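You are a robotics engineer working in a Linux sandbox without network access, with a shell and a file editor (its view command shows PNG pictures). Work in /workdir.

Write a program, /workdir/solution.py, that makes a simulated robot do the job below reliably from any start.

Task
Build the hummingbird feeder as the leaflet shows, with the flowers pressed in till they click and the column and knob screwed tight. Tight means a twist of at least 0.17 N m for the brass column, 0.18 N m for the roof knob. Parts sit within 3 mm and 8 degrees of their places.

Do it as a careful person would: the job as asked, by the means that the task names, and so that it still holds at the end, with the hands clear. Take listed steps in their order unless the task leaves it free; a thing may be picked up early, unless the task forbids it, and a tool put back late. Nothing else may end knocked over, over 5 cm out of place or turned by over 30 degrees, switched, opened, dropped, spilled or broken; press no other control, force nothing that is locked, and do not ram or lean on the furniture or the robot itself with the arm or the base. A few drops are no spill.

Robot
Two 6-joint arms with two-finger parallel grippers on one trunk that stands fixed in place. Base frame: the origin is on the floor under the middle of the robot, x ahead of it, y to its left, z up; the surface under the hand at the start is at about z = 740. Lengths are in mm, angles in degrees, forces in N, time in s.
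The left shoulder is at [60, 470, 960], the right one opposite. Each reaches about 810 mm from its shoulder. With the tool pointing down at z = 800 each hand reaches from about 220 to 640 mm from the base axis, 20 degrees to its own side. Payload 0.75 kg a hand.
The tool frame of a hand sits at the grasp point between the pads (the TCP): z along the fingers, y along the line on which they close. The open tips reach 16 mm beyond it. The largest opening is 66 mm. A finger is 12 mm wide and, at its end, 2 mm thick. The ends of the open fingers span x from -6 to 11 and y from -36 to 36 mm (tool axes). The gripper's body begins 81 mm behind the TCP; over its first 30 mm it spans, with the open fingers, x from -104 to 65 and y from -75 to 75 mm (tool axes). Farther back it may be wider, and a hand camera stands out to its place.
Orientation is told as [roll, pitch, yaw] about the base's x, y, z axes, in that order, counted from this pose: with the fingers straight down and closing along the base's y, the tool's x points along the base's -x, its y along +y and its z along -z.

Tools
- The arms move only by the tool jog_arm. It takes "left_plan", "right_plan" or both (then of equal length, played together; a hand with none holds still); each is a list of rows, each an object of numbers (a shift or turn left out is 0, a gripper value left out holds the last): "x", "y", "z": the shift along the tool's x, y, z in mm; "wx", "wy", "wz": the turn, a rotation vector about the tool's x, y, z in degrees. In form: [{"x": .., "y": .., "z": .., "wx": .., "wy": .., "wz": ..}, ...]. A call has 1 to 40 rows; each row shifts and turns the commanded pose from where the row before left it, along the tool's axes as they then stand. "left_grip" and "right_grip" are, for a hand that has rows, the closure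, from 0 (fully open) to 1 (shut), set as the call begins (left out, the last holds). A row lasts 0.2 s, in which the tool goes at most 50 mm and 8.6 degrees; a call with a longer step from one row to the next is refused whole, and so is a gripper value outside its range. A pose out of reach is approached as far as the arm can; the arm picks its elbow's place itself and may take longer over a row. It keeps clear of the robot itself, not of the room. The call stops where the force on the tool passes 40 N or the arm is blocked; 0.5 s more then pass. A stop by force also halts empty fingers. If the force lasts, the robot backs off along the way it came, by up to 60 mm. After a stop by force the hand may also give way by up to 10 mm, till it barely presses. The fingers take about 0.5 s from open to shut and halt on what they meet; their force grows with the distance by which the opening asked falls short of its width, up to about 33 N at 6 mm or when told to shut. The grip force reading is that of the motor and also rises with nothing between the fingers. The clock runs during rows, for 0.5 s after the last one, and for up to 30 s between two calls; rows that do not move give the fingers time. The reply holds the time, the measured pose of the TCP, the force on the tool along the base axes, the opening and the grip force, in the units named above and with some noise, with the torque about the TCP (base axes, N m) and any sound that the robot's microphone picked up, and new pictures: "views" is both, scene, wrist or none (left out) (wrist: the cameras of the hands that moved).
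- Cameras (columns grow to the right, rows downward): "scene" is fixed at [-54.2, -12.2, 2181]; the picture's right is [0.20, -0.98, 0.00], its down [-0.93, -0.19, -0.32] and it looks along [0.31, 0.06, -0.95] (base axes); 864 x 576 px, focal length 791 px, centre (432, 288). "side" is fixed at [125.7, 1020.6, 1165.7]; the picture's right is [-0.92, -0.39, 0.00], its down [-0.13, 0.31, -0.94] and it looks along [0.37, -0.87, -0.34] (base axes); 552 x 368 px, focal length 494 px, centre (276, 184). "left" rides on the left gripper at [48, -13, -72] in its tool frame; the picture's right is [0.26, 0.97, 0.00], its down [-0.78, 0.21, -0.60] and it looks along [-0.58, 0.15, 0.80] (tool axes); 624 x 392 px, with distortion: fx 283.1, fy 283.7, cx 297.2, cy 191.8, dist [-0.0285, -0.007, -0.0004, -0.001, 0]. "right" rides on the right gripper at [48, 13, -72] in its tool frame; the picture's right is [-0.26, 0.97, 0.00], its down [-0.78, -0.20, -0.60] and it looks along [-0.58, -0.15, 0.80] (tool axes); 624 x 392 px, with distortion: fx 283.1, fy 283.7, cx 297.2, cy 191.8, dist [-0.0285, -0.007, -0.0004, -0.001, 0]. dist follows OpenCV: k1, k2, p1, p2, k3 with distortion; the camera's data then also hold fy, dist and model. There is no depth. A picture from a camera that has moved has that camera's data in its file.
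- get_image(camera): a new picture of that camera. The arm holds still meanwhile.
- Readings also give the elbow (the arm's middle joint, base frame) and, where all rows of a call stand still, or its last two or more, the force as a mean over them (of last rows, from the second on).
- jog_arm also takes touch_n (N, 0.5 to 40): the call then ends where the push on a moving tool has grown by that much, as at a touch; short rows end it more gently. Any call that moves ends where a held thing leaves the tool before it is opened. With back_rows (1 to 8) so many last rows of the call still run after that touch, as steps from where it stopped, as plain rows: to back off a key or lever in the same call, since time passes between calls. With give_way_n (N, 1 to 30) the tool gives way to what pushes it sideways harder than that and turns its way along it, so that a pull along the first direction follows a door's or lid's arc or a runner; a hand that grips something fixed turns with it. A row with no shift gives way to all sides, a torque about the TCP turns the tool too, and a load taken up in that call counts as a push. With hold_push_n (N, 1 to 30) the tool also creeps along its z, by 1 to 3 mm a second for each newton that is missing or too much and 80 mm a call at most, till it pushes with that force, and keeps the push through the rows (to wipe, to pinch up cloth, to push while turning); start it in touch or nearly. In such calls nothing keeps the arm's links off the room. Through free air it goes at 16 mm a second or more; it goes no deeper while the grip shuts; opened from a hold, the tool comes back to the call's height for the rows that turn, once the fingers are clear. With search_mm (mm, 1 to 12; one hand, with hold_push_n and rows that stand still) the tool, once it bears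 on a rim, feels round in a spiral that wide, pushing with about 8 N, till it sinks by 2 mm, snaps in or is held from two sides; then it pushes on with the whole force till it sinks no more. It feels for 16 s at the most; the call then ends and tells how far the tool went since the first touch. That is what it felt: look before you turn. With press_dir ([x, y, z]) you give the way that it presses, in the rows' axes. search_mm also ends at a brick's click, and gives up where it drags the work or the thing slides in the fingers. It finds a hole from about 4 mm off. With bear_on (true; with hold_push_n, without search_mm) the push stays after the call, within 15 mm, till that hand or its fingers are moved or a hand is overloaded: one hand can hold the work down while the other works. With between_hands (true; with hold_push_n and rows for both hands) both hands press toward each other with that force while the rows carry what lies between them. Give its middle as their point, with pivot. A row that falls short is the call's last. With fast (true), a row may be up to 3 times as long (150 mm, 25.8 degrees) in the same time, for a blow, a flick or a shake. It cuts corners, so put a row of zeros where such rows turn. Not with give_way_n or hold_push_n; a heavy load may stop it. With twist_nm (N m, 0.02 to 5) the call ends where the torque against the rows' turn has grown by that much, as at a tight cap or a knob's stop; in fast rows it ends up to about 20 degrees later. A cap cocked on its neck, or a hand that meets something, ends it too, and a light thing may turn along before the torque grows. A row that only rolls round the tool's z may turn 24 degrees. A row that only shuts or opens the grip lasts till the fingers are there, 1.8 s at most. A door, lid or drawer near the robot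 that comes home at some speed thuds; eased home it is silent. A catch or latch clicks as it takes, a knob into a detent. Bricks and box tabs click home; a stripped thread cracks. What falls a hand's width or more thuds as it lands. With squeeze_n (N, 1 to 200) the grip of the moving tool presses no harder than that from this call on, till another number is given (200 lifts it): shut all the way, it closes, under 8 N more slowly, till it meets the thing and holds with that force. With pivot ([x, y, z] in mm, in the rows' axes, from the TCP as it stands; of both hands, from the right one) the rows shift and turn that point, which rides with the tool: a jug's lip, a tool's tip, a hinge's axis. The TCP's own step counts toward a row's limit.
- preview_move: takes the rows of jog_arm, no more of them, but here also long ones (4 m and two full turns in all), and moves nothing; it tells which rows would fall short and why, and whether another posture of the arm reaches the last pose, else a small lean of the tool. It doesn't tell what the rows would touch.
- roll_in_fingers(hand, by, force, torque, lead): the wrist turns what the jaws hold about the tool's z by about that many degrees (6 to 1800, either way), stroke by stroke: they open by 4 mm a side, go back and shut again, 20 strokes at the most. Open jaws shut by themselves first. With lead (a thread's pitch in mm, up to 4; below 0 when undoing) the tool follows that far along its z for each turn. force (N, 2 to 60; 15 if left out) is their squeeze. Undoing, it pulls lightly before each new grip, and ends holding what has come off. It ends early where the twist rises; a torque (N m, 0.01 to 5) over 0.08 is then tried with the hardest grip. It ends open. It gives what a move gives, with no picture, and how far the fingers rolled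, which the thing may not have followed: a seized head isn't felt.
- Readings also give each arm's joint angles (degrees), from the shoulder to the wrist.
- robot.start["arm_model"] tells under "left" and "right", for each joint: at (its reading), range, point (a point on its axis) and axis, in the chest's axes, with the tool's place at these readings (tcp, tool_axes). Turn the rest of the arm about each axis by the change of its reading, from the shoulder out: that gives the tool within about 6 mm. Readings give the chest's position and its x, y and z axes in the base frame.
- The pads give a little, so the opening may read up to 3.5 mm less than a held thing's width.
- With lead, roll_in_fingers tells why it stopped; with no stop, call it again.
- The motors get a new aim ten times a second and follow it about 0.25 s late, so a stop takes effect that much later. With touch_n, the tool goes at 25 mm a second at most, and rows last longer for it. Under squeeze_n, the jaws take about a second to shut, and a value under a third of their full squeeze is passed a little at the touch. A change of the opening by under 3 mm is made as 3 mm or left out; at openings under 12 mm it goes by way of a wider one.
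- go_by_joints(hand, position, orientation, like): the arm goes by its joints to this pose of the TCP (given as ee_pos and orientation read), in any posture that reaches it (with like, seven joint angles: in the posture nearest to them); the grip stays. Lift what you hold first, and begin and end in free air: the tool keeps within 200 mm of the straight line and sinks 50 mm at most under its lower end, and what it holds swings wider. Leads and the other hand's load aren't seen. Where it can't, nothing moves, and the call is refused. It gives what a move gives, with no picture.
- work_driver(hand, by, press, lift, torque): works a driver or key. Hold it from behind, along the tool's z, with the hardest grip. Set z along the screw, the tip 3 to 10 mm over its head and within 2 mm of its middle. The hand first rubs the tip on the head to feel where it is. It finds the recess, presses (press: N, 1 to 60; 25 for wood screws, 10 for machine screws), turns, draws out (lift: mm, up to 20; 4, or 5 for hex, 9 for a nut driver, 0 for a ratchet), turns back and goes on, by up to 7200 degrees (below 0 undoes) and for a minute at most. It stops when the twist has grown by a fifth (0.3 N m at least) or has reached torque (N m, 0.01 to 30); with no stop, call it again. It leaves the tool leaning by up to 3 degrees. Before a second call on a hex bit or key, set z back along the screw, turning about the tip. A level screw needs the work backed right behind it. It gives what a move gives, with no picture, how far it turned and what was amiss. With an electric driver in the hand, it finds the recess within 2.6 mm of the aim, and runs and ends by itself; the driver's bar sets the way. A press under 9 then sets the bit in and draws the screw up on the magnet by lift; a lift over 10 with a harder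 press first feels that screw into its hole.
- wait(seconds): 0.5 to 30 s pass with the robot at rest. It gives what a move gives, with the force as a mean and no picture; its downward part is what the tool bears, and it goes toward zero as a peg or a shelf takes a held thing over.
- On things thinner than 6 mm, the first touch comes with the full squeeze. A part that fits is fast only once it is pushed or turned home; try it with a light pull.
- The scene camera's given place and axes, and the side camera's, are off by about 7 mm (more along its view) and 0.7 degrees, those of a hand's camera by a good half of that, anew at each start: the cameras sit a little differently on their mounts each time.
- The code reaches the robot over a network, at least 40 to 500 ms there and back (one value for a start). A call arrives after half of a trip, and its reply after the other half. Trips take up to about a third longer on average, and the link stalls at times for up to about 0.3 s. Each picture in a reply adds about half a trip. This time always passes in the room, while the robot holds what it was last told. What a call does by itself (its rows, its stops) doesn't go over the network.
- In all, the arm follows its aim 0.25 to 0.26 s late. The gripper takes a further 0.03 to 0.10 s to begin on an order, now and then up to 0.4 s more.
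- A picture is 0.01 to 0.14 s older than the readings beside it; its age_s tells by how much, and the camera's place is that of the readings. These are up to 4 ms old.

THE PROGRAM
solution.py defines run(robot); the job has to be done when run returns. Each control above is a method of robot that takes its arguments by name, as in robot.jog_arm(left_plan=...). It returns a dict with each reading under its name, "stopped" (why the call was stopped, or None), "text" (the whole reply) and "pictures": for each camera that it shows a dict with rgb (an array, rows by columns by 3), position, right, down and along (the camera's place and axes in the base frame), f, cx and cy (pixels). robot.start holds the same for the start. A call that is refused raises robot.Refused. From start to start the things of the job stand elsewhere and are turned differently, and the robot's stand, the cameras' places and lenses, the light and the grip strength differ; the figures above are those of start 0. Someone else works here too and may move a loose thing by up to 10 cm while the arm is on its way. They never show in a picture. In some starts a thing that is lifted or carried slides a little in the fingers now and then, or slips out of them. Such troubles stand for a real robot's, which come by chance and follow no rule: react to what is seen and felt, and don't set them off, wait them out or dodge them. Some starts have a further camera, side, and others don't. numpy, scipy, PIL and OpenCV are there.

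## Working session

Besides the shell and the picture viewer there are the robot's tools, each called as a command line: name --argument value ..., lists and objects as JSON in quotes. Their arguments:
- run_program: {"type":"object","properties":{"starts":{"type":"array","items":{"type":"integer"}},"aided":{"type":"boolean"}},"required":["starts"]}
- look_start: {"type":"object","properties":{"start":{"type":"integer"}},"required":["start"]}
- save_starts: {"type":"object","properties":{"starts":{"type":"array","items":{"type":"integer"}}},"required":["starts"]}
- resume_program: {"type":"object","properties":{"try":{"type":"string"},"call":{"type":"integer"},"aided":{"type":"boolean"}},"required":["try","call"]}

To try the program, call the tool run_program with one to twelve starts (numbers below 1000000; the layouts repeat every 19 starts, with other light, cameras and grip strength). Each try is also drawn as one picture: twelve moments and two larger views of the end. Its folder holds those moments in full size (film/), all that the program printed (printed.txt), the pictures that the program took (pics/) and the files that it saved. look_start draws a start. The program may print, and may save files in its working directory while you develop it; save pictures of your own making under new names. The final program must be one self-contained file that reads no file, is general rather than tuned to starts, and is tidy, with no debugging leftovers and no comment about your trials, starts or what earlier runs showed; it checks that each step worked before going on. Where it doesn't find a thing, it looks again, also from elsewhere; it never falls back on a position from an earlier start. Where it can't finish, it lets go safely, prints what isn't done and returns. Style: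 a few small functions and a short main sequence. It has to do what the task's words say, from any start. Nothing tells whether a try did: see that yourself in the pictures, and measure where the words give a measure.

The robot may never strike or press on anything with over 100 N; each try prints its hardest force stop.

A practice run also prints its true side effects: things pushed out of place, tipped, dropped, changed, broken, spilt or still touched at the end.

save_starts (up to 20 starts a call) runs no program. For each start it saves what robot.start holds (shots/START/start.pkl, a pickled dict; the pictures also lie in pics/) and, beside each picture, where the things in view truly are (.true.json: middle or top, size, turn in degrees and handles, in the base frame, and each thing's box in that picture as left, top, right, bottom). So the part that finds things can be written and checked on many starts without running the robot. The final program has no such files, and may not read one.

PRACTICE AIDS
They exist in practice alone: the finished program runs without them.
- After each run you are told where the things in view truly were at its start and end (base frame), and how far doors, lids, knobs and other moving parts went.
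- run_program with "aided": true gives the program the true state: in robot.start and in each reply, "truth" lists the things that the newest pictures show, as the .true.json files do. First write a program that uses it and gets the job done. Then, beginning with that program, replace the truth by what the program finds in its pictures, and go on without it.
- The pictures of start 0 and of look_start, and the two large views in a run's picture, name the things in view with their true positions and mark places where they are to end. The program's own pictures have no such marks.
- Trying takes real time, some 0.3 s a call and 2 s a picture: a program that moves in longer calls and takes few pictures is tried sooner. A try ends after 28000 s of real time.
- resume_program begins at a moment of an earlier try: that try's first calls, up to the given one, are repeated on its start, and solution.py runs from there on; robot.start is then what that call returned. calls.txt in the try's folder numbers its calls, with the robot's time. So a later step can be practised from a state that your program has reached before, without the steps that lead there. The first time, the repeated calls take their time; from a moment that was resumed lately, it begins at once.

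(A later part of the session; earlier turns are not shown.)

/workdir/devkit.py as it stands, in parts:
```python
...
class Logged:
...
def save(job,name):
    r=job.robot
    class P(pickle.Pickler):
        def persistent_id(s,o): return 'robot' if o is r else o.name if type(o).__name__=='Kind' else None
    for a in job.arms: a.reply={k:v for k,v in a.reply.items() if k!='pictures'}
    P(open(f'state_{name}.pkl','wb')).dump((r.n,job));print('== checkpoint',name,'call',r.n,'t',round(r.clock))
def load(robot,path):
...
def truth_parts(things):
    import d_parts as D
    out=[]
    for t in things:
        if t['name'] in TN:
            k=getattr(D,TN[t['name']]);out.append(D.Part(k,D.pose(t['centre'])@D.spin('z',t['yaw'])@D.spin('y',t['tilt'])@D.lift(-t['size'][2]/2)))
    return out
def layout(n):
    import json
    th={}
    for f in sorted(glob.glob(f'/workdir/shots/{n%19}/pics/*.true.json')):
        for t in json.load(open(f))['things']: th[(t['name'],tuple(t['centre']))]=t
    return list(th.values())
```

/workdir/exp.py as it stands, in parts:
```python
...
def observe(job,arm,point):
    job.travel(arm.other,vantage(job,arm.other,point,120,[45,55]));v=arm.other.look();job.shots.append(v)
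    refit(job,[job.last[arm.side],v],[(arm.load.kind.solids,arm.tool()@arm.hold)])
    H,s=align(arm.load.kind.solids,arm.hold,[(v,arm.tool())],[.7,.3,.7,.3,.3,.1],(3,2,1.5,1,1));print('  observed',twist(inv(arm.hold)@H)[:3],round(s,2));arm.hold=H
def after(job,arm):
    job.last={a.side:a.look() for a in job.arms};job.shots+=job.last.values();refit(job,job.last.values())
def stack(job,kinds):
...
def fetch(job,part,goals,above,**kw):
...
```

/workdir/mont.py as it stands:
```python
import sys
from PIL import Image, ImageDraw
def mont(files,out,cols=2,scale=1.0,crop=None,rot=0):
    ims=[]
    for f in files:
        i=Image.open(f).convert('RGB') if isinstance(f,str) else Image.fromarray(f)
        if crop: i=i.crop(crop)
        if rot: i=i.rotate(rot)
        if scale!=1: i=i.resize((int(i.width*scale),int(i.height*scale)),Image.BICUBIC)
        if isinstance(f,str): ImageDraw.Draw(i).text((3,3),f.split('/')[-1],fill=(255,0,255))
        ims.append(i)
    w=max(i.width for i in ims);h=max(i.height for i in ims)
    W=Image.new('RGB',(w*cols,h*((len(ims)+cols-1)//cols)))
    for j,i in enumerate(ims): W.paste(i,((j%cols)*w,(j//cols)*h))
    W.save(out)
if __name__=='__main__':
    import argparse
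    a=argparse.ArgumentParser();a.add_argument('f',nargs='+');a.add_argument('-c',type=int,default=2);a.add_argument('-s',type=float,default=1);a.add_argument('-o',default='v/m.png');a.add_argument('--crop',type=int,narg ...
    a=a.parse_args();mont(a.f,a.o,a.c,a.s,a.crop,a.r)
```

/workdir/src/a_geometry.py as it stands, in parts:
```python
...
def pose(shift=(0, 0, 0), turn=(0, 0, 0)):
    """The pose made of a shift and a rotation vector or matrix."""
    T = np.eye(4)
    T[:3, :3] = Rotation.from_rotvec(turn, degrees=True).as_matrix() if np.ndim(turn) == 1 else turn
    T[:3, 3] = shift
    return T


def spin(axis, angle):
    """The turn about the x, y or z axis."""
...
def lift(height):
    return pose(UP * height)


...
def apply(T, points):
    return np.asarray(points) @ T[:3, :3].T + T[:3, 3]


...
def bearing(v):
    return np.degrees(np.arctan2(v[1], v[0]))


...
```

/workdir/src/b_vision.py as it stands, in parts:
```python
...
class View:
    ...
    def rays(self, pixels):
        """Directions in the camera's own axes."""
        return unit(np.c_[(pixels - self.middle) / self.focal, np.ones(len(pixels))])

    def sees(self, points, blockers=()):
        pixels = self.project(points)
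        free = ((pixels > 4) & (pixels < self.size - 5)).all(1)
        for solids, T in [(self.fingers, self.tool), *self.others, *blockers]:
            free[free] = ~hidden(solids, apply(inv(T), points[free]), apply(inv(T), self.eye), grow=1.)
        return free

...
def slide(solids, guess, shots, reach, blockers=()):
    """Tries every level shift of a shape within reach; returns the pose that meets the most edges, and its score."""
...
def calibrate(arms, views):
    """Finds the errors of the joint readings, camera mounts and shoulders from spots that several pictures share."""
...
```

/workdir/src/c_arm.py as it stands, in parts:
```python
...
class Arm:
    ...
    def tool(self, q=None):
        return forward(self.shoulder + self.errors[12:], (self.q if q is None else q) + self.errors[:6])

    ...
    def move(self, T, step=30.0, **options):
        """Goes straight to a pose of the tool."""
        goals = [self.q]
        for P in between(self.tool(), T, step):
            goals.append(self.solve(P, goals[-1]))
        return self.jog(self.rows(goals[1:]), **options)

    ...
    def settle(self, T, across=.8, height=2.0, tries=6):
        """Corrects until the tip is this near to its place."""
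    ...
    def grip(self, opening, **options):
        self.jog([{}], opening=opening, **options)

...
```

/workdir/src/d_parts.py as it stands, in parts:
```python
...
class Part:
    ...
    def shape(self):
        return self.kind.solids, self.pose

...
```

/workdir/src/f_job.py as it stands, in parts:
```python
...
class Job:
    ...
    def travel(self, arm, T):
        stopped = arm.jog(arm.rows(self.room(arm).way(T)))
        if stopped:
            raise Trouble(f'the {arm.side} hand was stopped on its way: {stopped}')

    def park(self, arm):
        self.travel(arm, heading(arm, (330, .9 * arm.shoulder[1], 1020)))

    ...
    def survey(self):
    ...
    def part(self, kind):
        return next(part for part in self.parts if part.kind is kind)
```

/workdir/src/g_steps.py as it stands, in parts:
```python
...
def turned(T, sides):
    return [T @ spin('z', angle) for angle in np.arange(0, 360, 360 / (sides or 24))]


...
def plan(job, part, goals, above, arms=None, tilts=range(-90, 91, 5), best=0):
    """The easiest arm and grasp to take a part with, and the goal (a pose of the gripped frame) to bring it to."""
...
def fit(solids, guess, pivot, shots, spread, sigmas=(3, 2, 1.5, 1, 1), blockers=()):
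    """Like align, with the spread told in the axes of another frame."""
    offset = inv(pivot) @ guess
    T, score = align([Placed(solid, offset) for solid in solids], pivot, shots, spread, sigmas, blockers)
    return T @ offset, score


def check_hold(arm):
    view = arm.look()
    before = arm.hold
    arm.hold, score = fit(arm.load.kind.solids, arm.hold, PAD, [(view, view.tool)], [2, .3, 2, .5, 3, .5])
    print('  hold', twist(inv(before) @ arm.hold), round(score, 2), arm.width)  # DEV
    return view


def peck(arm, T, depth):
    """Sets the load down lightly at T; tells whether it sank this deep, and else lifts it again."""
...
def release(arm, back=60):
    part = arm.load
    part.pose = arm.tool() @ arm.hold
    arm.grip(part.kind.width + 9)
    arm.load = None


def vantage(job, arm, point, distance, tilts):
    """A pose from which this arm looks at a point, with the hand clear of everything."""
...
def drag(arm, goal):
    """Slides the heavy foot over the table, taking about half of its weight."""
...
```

```bash
cd /workdir
cat >> exp.py <<'E'
def begin(R,n):
    job=Job(R);job.views=job.survey();print('cal',calibrate(job.arms,job.views));job.floor=CRUISE
    job.parts=truth_parts(layout(n));shots=[(v,HERE) for v in job.views];job.shots=[]
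    for p in job.parts:
        best=[]
        for a in (range(0,360//p.kind.sides,15) if p.kind in(FLOWER,KNOB,COLUMN) else [0]):
            T,s=slide(p.kind.solids,p.pose@spin('z',a),shots,14);best.append(fit(p.kind.solids,T,pose(T[:3,3]),shots,[3,3,2,.5,.5,6],(4,3,2,1.5,1,1))[::-1])
        s,T=max(best,key=first);print(' ',p.kind.name,(T-p.pose)[:3,3].round(1),round(s,2),end='');p.pose=T
    print();return job
def shift_foot(job,xy,yaw,arms):
    foot=job.part(FOOT);z=foot.pose[2,3]
    arm,G,goal=plan(job,foot,turned(pose([*xy,z],[0,0,yaw]),4),10,arms,range(25,45,5));job.park(arm.other)
    T=foot.pose@G;job.travel(arm,T@lift(-40));arm.move(T,opening=25);arm.settle(T);arm.grip(0);arm.load,arm.hold=foot,inv(arm.tool())@foot.pose
    drag(arm,goal)
    release(arm);arm.move(arm.tool()@lift(-70),opening=66);foot.pose=pose([*foot.pose[:2,3],z],[0,0,bearing(foot.pose[:,0])])
    for a in job.arms: job.travel(a,vantage(job,a,apply(foot.pose,[0,0,130]),120,[40]))
    after(job,arm)
E
sed -i "/print('   drag'/d" src/g_steps.py
cat > solution.py <<'E'
import sys
sys.path.insert(0,'/workdir')
from exp import *
def run(robot):
    R=Logged(robot);job=begin(R,7);job.wall=575;L,Rt=job.arms;foot=job.part(FOOT);save(job,'survey')
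    shift_foot(job,(415,72),45,[L]);save(job,'foot')
    col=job.part(COLUMN)
    arm,goal=fetch(job,col,turned(foot.pose@lift(STUD),0),20,arms=[Rt],best=60)
    job.travel(arm,lift(20)@goal@inv(arm.hold));job.shots.append(check_hold(arm));rel=inv(foot.pose)@goal;observe(job,arm,goal[:3,3]);T=foot.pose@rel@inv(arm.hold)
    save(job,'over')
    for d in((0,0),(1,0),(0,1),(-1,0),(0,-1),(2,0),(0,2),(-2,0),(0,-2),(3.5,0)):
        print(d,end='');peck(arm,pose([*d,0])@T,8) and arm.move(lift(5)@T,step=3)
E
```

```text
(no output)
```

run_program --starts '[7]' --aided true

```text
start 7: the program crashed; ended at 190 s after 75 calls; force stops 0; side effects: none; picture: runs/024_start7/film.png
truly, at the start (base frame, mm): feeder foot middle [445.0, 58.0, 824.0], turned -97.0 degrees; ant moat middle [323.0, 246.0, 757.0], turned 138.0 degrees; bamboo spacer middle [294.0, 4.0, 757.0], turned 87.0 degrees; perch ring middle [481.0, 375.0, 750.0], turned -93.0 degrees; nectar basin middle [481.0, 212.0, 754.0], turned -88.0 degrees; feeder cover middle [474.0, -97.0, 750.0], turned -84.0 degrees; feeder roof middle [488.0, -267.0, 757.0], turned -90.0 degrees; feeder flower middle [412.0, -373.0, 753.0], turned -111.0 degrees; feeder flower middle [341.0, 130.0, 753.0], turned -51.0 degrees; feeder flower middle [293.0, -332.0, 753.0], turned 60.0 degrees; feeder flower middle [331.0, 57.0, 753.0], turned -155.0 degrees; brass column middle [312.0, -232.0, 752.0], turned 163.0 degrees; roof knob middle [492.0, -375.0, 755.0], turned 178.0 degrees; shaft cap middle [385.0, -441.0, 758.0], turned -90.0 degrees; steel thumb nut middle [385.0, -511.0, 757.0], turned -90.0 degrees; little crank middle [450.0, -529.0, 781.0], turned -90.0 degrees
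truly, at the end (base frame, mm): feeder foot middle [511.0, 60.0, 824.0], turned -97.0 degrees; ant moat middle [323.0, 246.0, 757.0], turned 138.0 degrees; bamboo spacer middle [294.0, 4.0, 757.0], turned 87.0 degrees; perch ring middle [481.0, 375.0, 750.0], turned -93.0 degrees; nectar basin middle [481.0, 212.0, 754.0], turned -88.0 degrees; feeder cover middle [474.0, -97.0, 750.0], turned -84.0 degrees; feeder roof middle [488.0, -267.0, 757.0], turned -90.0 degrees; feeder flower middle [412.0, -373.0, 753.0], turned -111.0 degrees; feeder flower middle [341.0, 130.0, 753.0], turned -51.0 degrees; feeder flower middle [293.0, -332.0, 753.0], turned 60.0 degrees; feeder flower middle [331.0, 57.0, 753.0], turned -155.0 degrees; brass column middle [312.0, -232.0, 752.0], turned 163.0 degrees; roof knob middle [492.0, -375.0, 755.0], turned 178.0 degrees; shaft cap middle [385.0, -441.0, 758.0], turned -90.0 degrees; steel thumb nut middle [385.0, -511.0, 757.0], turned -90.0 degrees; little crank middle [450.0, -529.0, 781.0], turned -90.0 degrees
calibration
  4118
  1473
  782
  0.107
  [-1.35  0.38 -0.4   3.7   0.38  0.28  5.77 -0.38 -0.82 -0.18 -0.03 -0.13  0.33  0.83 -3.44]
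  [-1.23  0.5  -0.16  3.3   0.98 -0.91  1.8  -2.23  5.7   0.13 -0.03  0.43 -0.33 -0.83  3.44]
cal True
  foot [-2.4  0.5 -2.2] 0.63  ant moat [-1.2  0.3 -2.3] 0.68  spacer [-2.3  1.4 -0.3] 0.8  perch ring [ 0.1  0.  -4.1] 0.76  basin [-1.8  0.3 -1.8] 0.74  cover [-3.4 -0.4 -1.4] 0.81  roof [-3.9 -0.3 -1. ] 0.74  flower [-3.9 -0.3  0.7] 0.63  flower [-1.4  1.   0.7] 0.68  flower [-4.8  0.7  2.4] 0.66  flower [-2.1  1.   0.9] 0.68  column [-0.5 -3.2  0.7] 0.32  knob [-4.4 -1.1 -0.6] 0.72
== checkpoint survey call 38 t 108
  plan foot left [ 0.  0. 25.] [-52.  34.  77.  18.  52. -55.] [-48.  25.  92.  -1.  37.  -6.]
  refit [ 6.81 -4.49] -0.0 0.2
== checkpoint foot call 57 t 146
  plan column right [ 3.  5. 60.] [ 59.  26. 131. -70.  30. -46.] [ 42.  48.  57.  60.  61. -91.]
  seen [ 0.05  0.08  0.18 -0.12  0.14 -0.02] 0.24
the column is not where it was
  relocated [ 348.31 -245.78  753.  ] [-0.96  0.27  0.01] 0.3
  plan column right [ 2.  5. 60.] [ 60.  26. 130. -68.  31. -47.] [ 42.  48.  57.  60.  61. -91.]
  seen [ 0.47  0.3   0.4   0.84 -0.76  0.02] 0.3
the column is not where it was
  relocated [ 349.49 -247.31  753.  ] [-0.97  0.26 -0.02] 0.31
  plan column right [ 3.  5. 60.] [ 60.  26. 131. -72.  31. -42.] [ 42.  48.  57.  60.  61. -91.]
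  seen [-0.33 -0.06  1.49 -0.8   1.03 -0.03] 0.25
the column is not where it was
  relocated [ 365.42 -261.89  753.  ] [-0.96  0.29  0.01] 0.26
Traceback (most recent call last):
  File "solution.py", line 8, in run
    arm,goal=fetch(job,col,turned(foot.pose@lift(STUD),0),20,arms=[Rt],best=60)
    ^^^^^^^^
TypeError: cannot unpack non-iterable NoneType object
```

```bash
cd /workdir; python3 mont.py $(for i in 1 2 3 4 5 6 7 8 9 10 11 12 13 14 15 16 17 18; do ls shots/$i/pics/*scene.png; done) -c 3 -s 0.62 --crop 60 130 864 420 -o v/m.png
```

```text
(no output)
```

View /workdir/v/m.png

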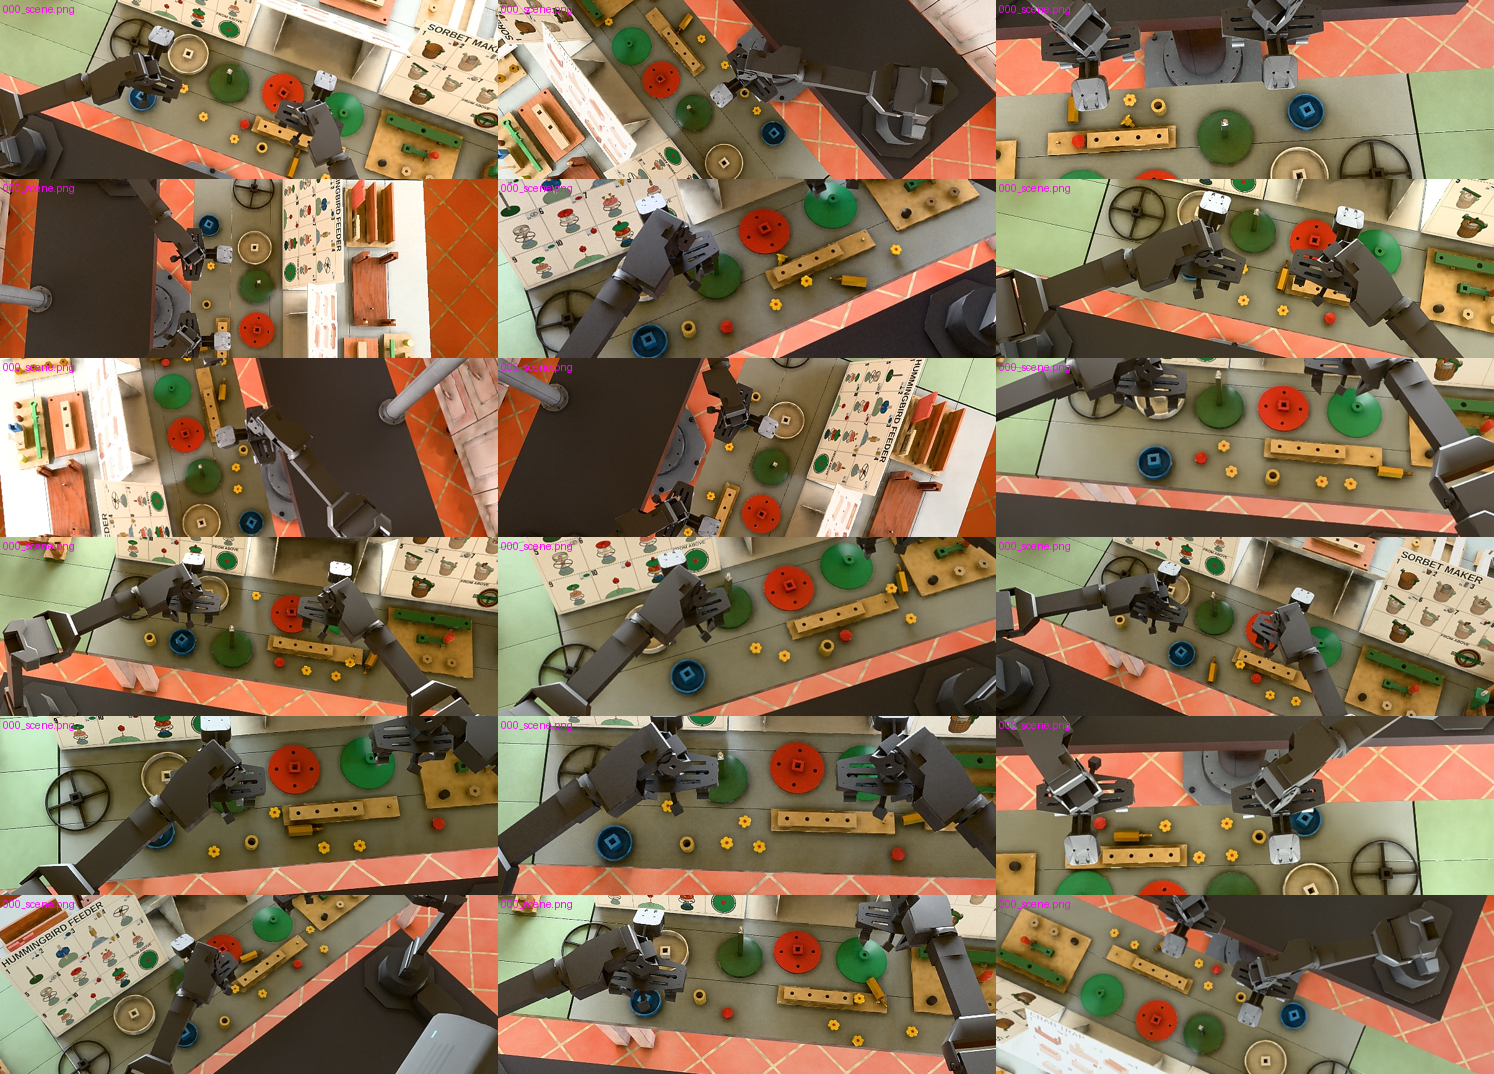

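```bash
cd /workdir; cat > sw.py <<'E'
from exp import *
CELL=2.0
XS,YS,HS=np.arange(230,680,CELL),np.arange(-640,600,CELL),np.arange(0,100,3.)
def sweep(views,heights):
    grid=np.stack(np.meshgrid(XS,YS,indexing='ij'),-1)
    masks=[]
    for v in views:
        px=np.stack(np.meshgrid(np.arange(0,v.size[0],4.),np.arange(0,v.size[1],4.)),-1)
        P=apply(v.camera,250*v.rays(px.reshape(-1,2)))
        masks.append(cv2.erode(cv2.resize(v.sees(P).reshape(px.shape[:2]).astype(np.uint8),v.size.tolist(),interpolation=0),np.ones((9,9))))
    out=[]
    for h in heights:
        N=0;S=0;Q=0;C=0;O=0
        for v,m in zip(views,masks):
            K=np.r_[np.c_[np.diag(v.focal),v.middle],[UP]]
            H=K@inv(v.camera)[:3]@np.array([[0,CELL,XS[0]],[CELL,0,YS[0]],[0,0,TABLE+h],[0,0,1]])
            warp=lambda im,**k:cv2.warpPerspective(im,H,(len(YS),len(XS)),flags=cv2.INTER_LINEAR|cv2.WARP_INVERSE_MAP)
            w=warp(m).astype(np.float32)*(np.hypot(*(grid-v.eye[:2]).transpose(2,0,1))<1.6*(v.eye[2]-TABLE-h))
            t=warp(v.tone);g=np.dstack([cv2.Sobel(t,-1,1,0),cv2.Sobel(t,-1,0,1)])/8
            e=cv2.blur((g*g).sum(2),(3,3))
            u=g*(w/np.sqrt(e+9))[...,None]
            N=N+w;S=S+u;Q=Q+(u*u).sum(2);C=C+t*w[...,None]
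        out.append((N,cv2.blur(((S*S).sum(2)-Q)/np.maximum(N*(N-1),4),(3,3)),C/np.maximum(N,1)[...,None]))
    return [np.array(a) for a in zip(*out)]
if __name__=='__main__':
    import time
    job=load(None,sys.argv[1]);t=time.time();N,A,C=sweep(job.views,HS);print(time.time()-t)
    best=A.argmax(0);top=A.max(0)
    cm=lambda a,hi:cv2.applyColorMap(np.clip(a/hi*255,0,255).astype(np.uint8),cv2.COLORMAP_TURBO)
    hm=cm(HS[best],100)*(top>.3)[...,None]
    col=(np.take_along_axis(C,best[None,...,None]*(top>.3)[None,...,None],0)[0]**2/255).astype(np.uint8)[...,::-1]
    im=np.vstack([x[::-1,::-1] for x in(col,hm.astype(np.uint8),cm(N[3],10))])
    cv2.imwrite('v/m.png',cv2.resize(im,None,fx=2,fy=2,interpolation=0))
E
python3 sw.py runs/008_start0/state_survey.pkl
```

```text
11.131779909133911
```

View /workdir/v/m.png

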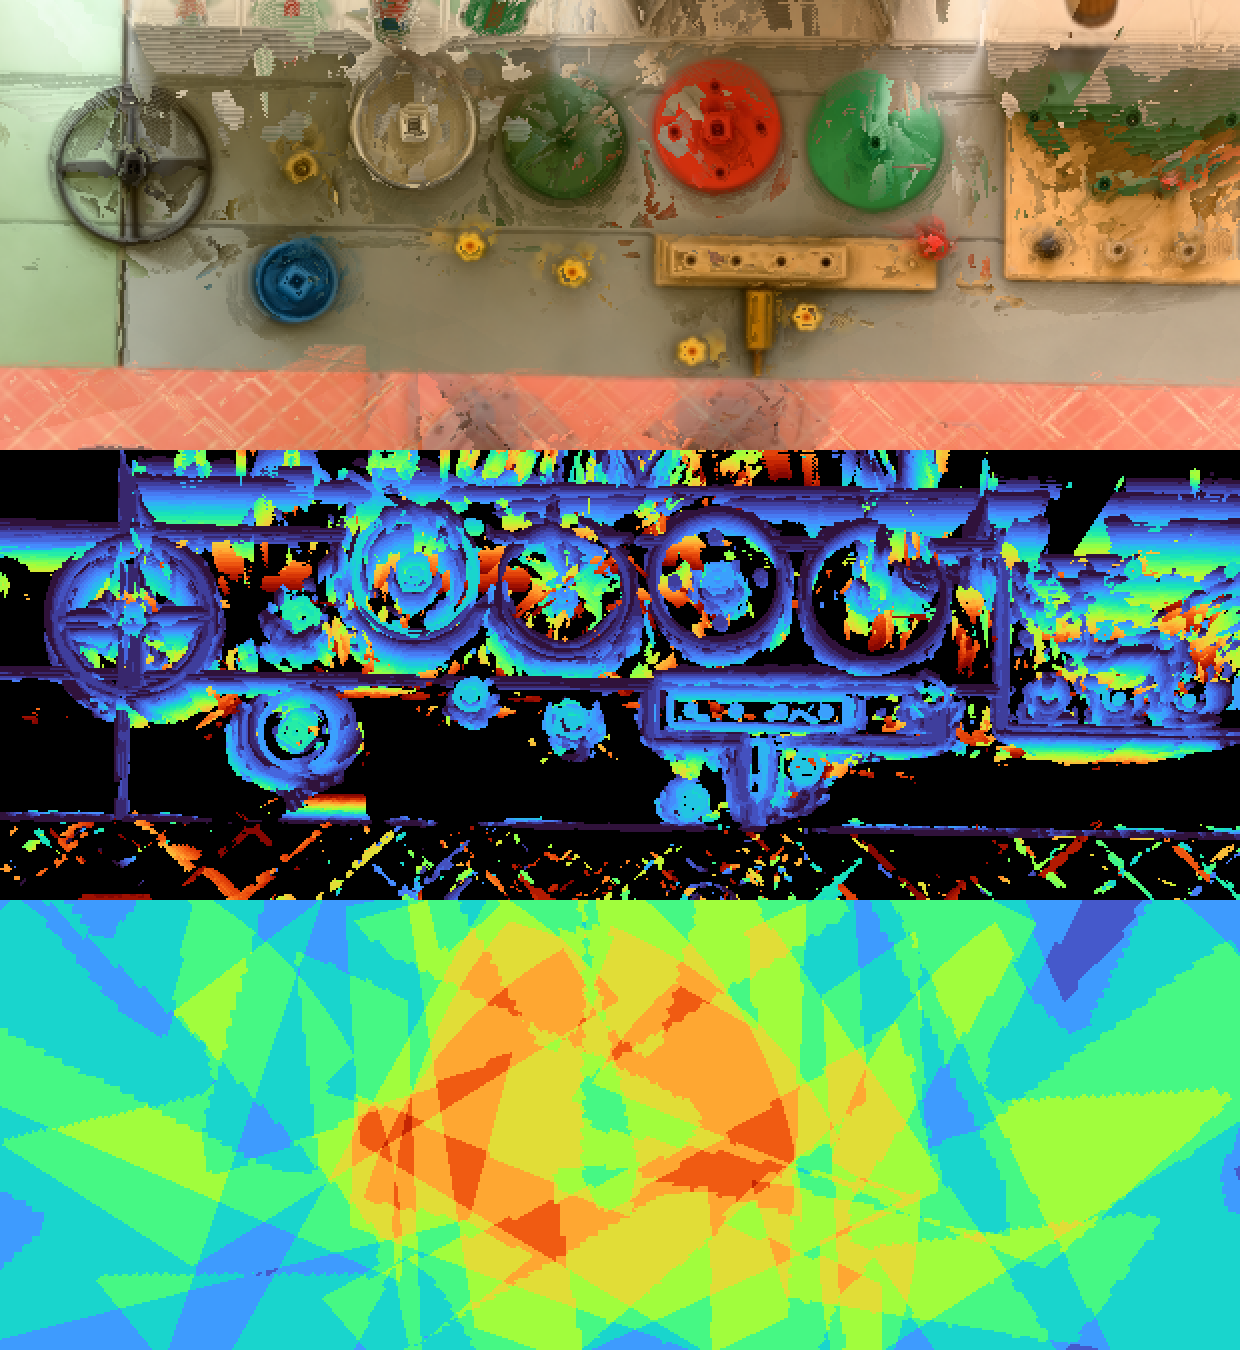

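```bash
cd /workdir; ls; wc -l src/*.py exp.py devkit.py sw.py
```

```text
__pycache__
arm.py
core.py
devkit.py
dump.py
exp.py
geo.py
gfit.py
lib0.py
mont.py
old
pics
plot.py
runs
shots
solution.py
src
start0
sw.py
t1.py
t2.py
v
  184 src/a_geometry.py
  245 src/b_vision.py
  148 src/c_arm.py
   48 src/d_parts.py
   76 src/e_paths.py
   39 src/f_job.py
  133 src/g_steps.py
   91 exp.py
   57 devkit.py
   33 sw.py
 1054 total
```

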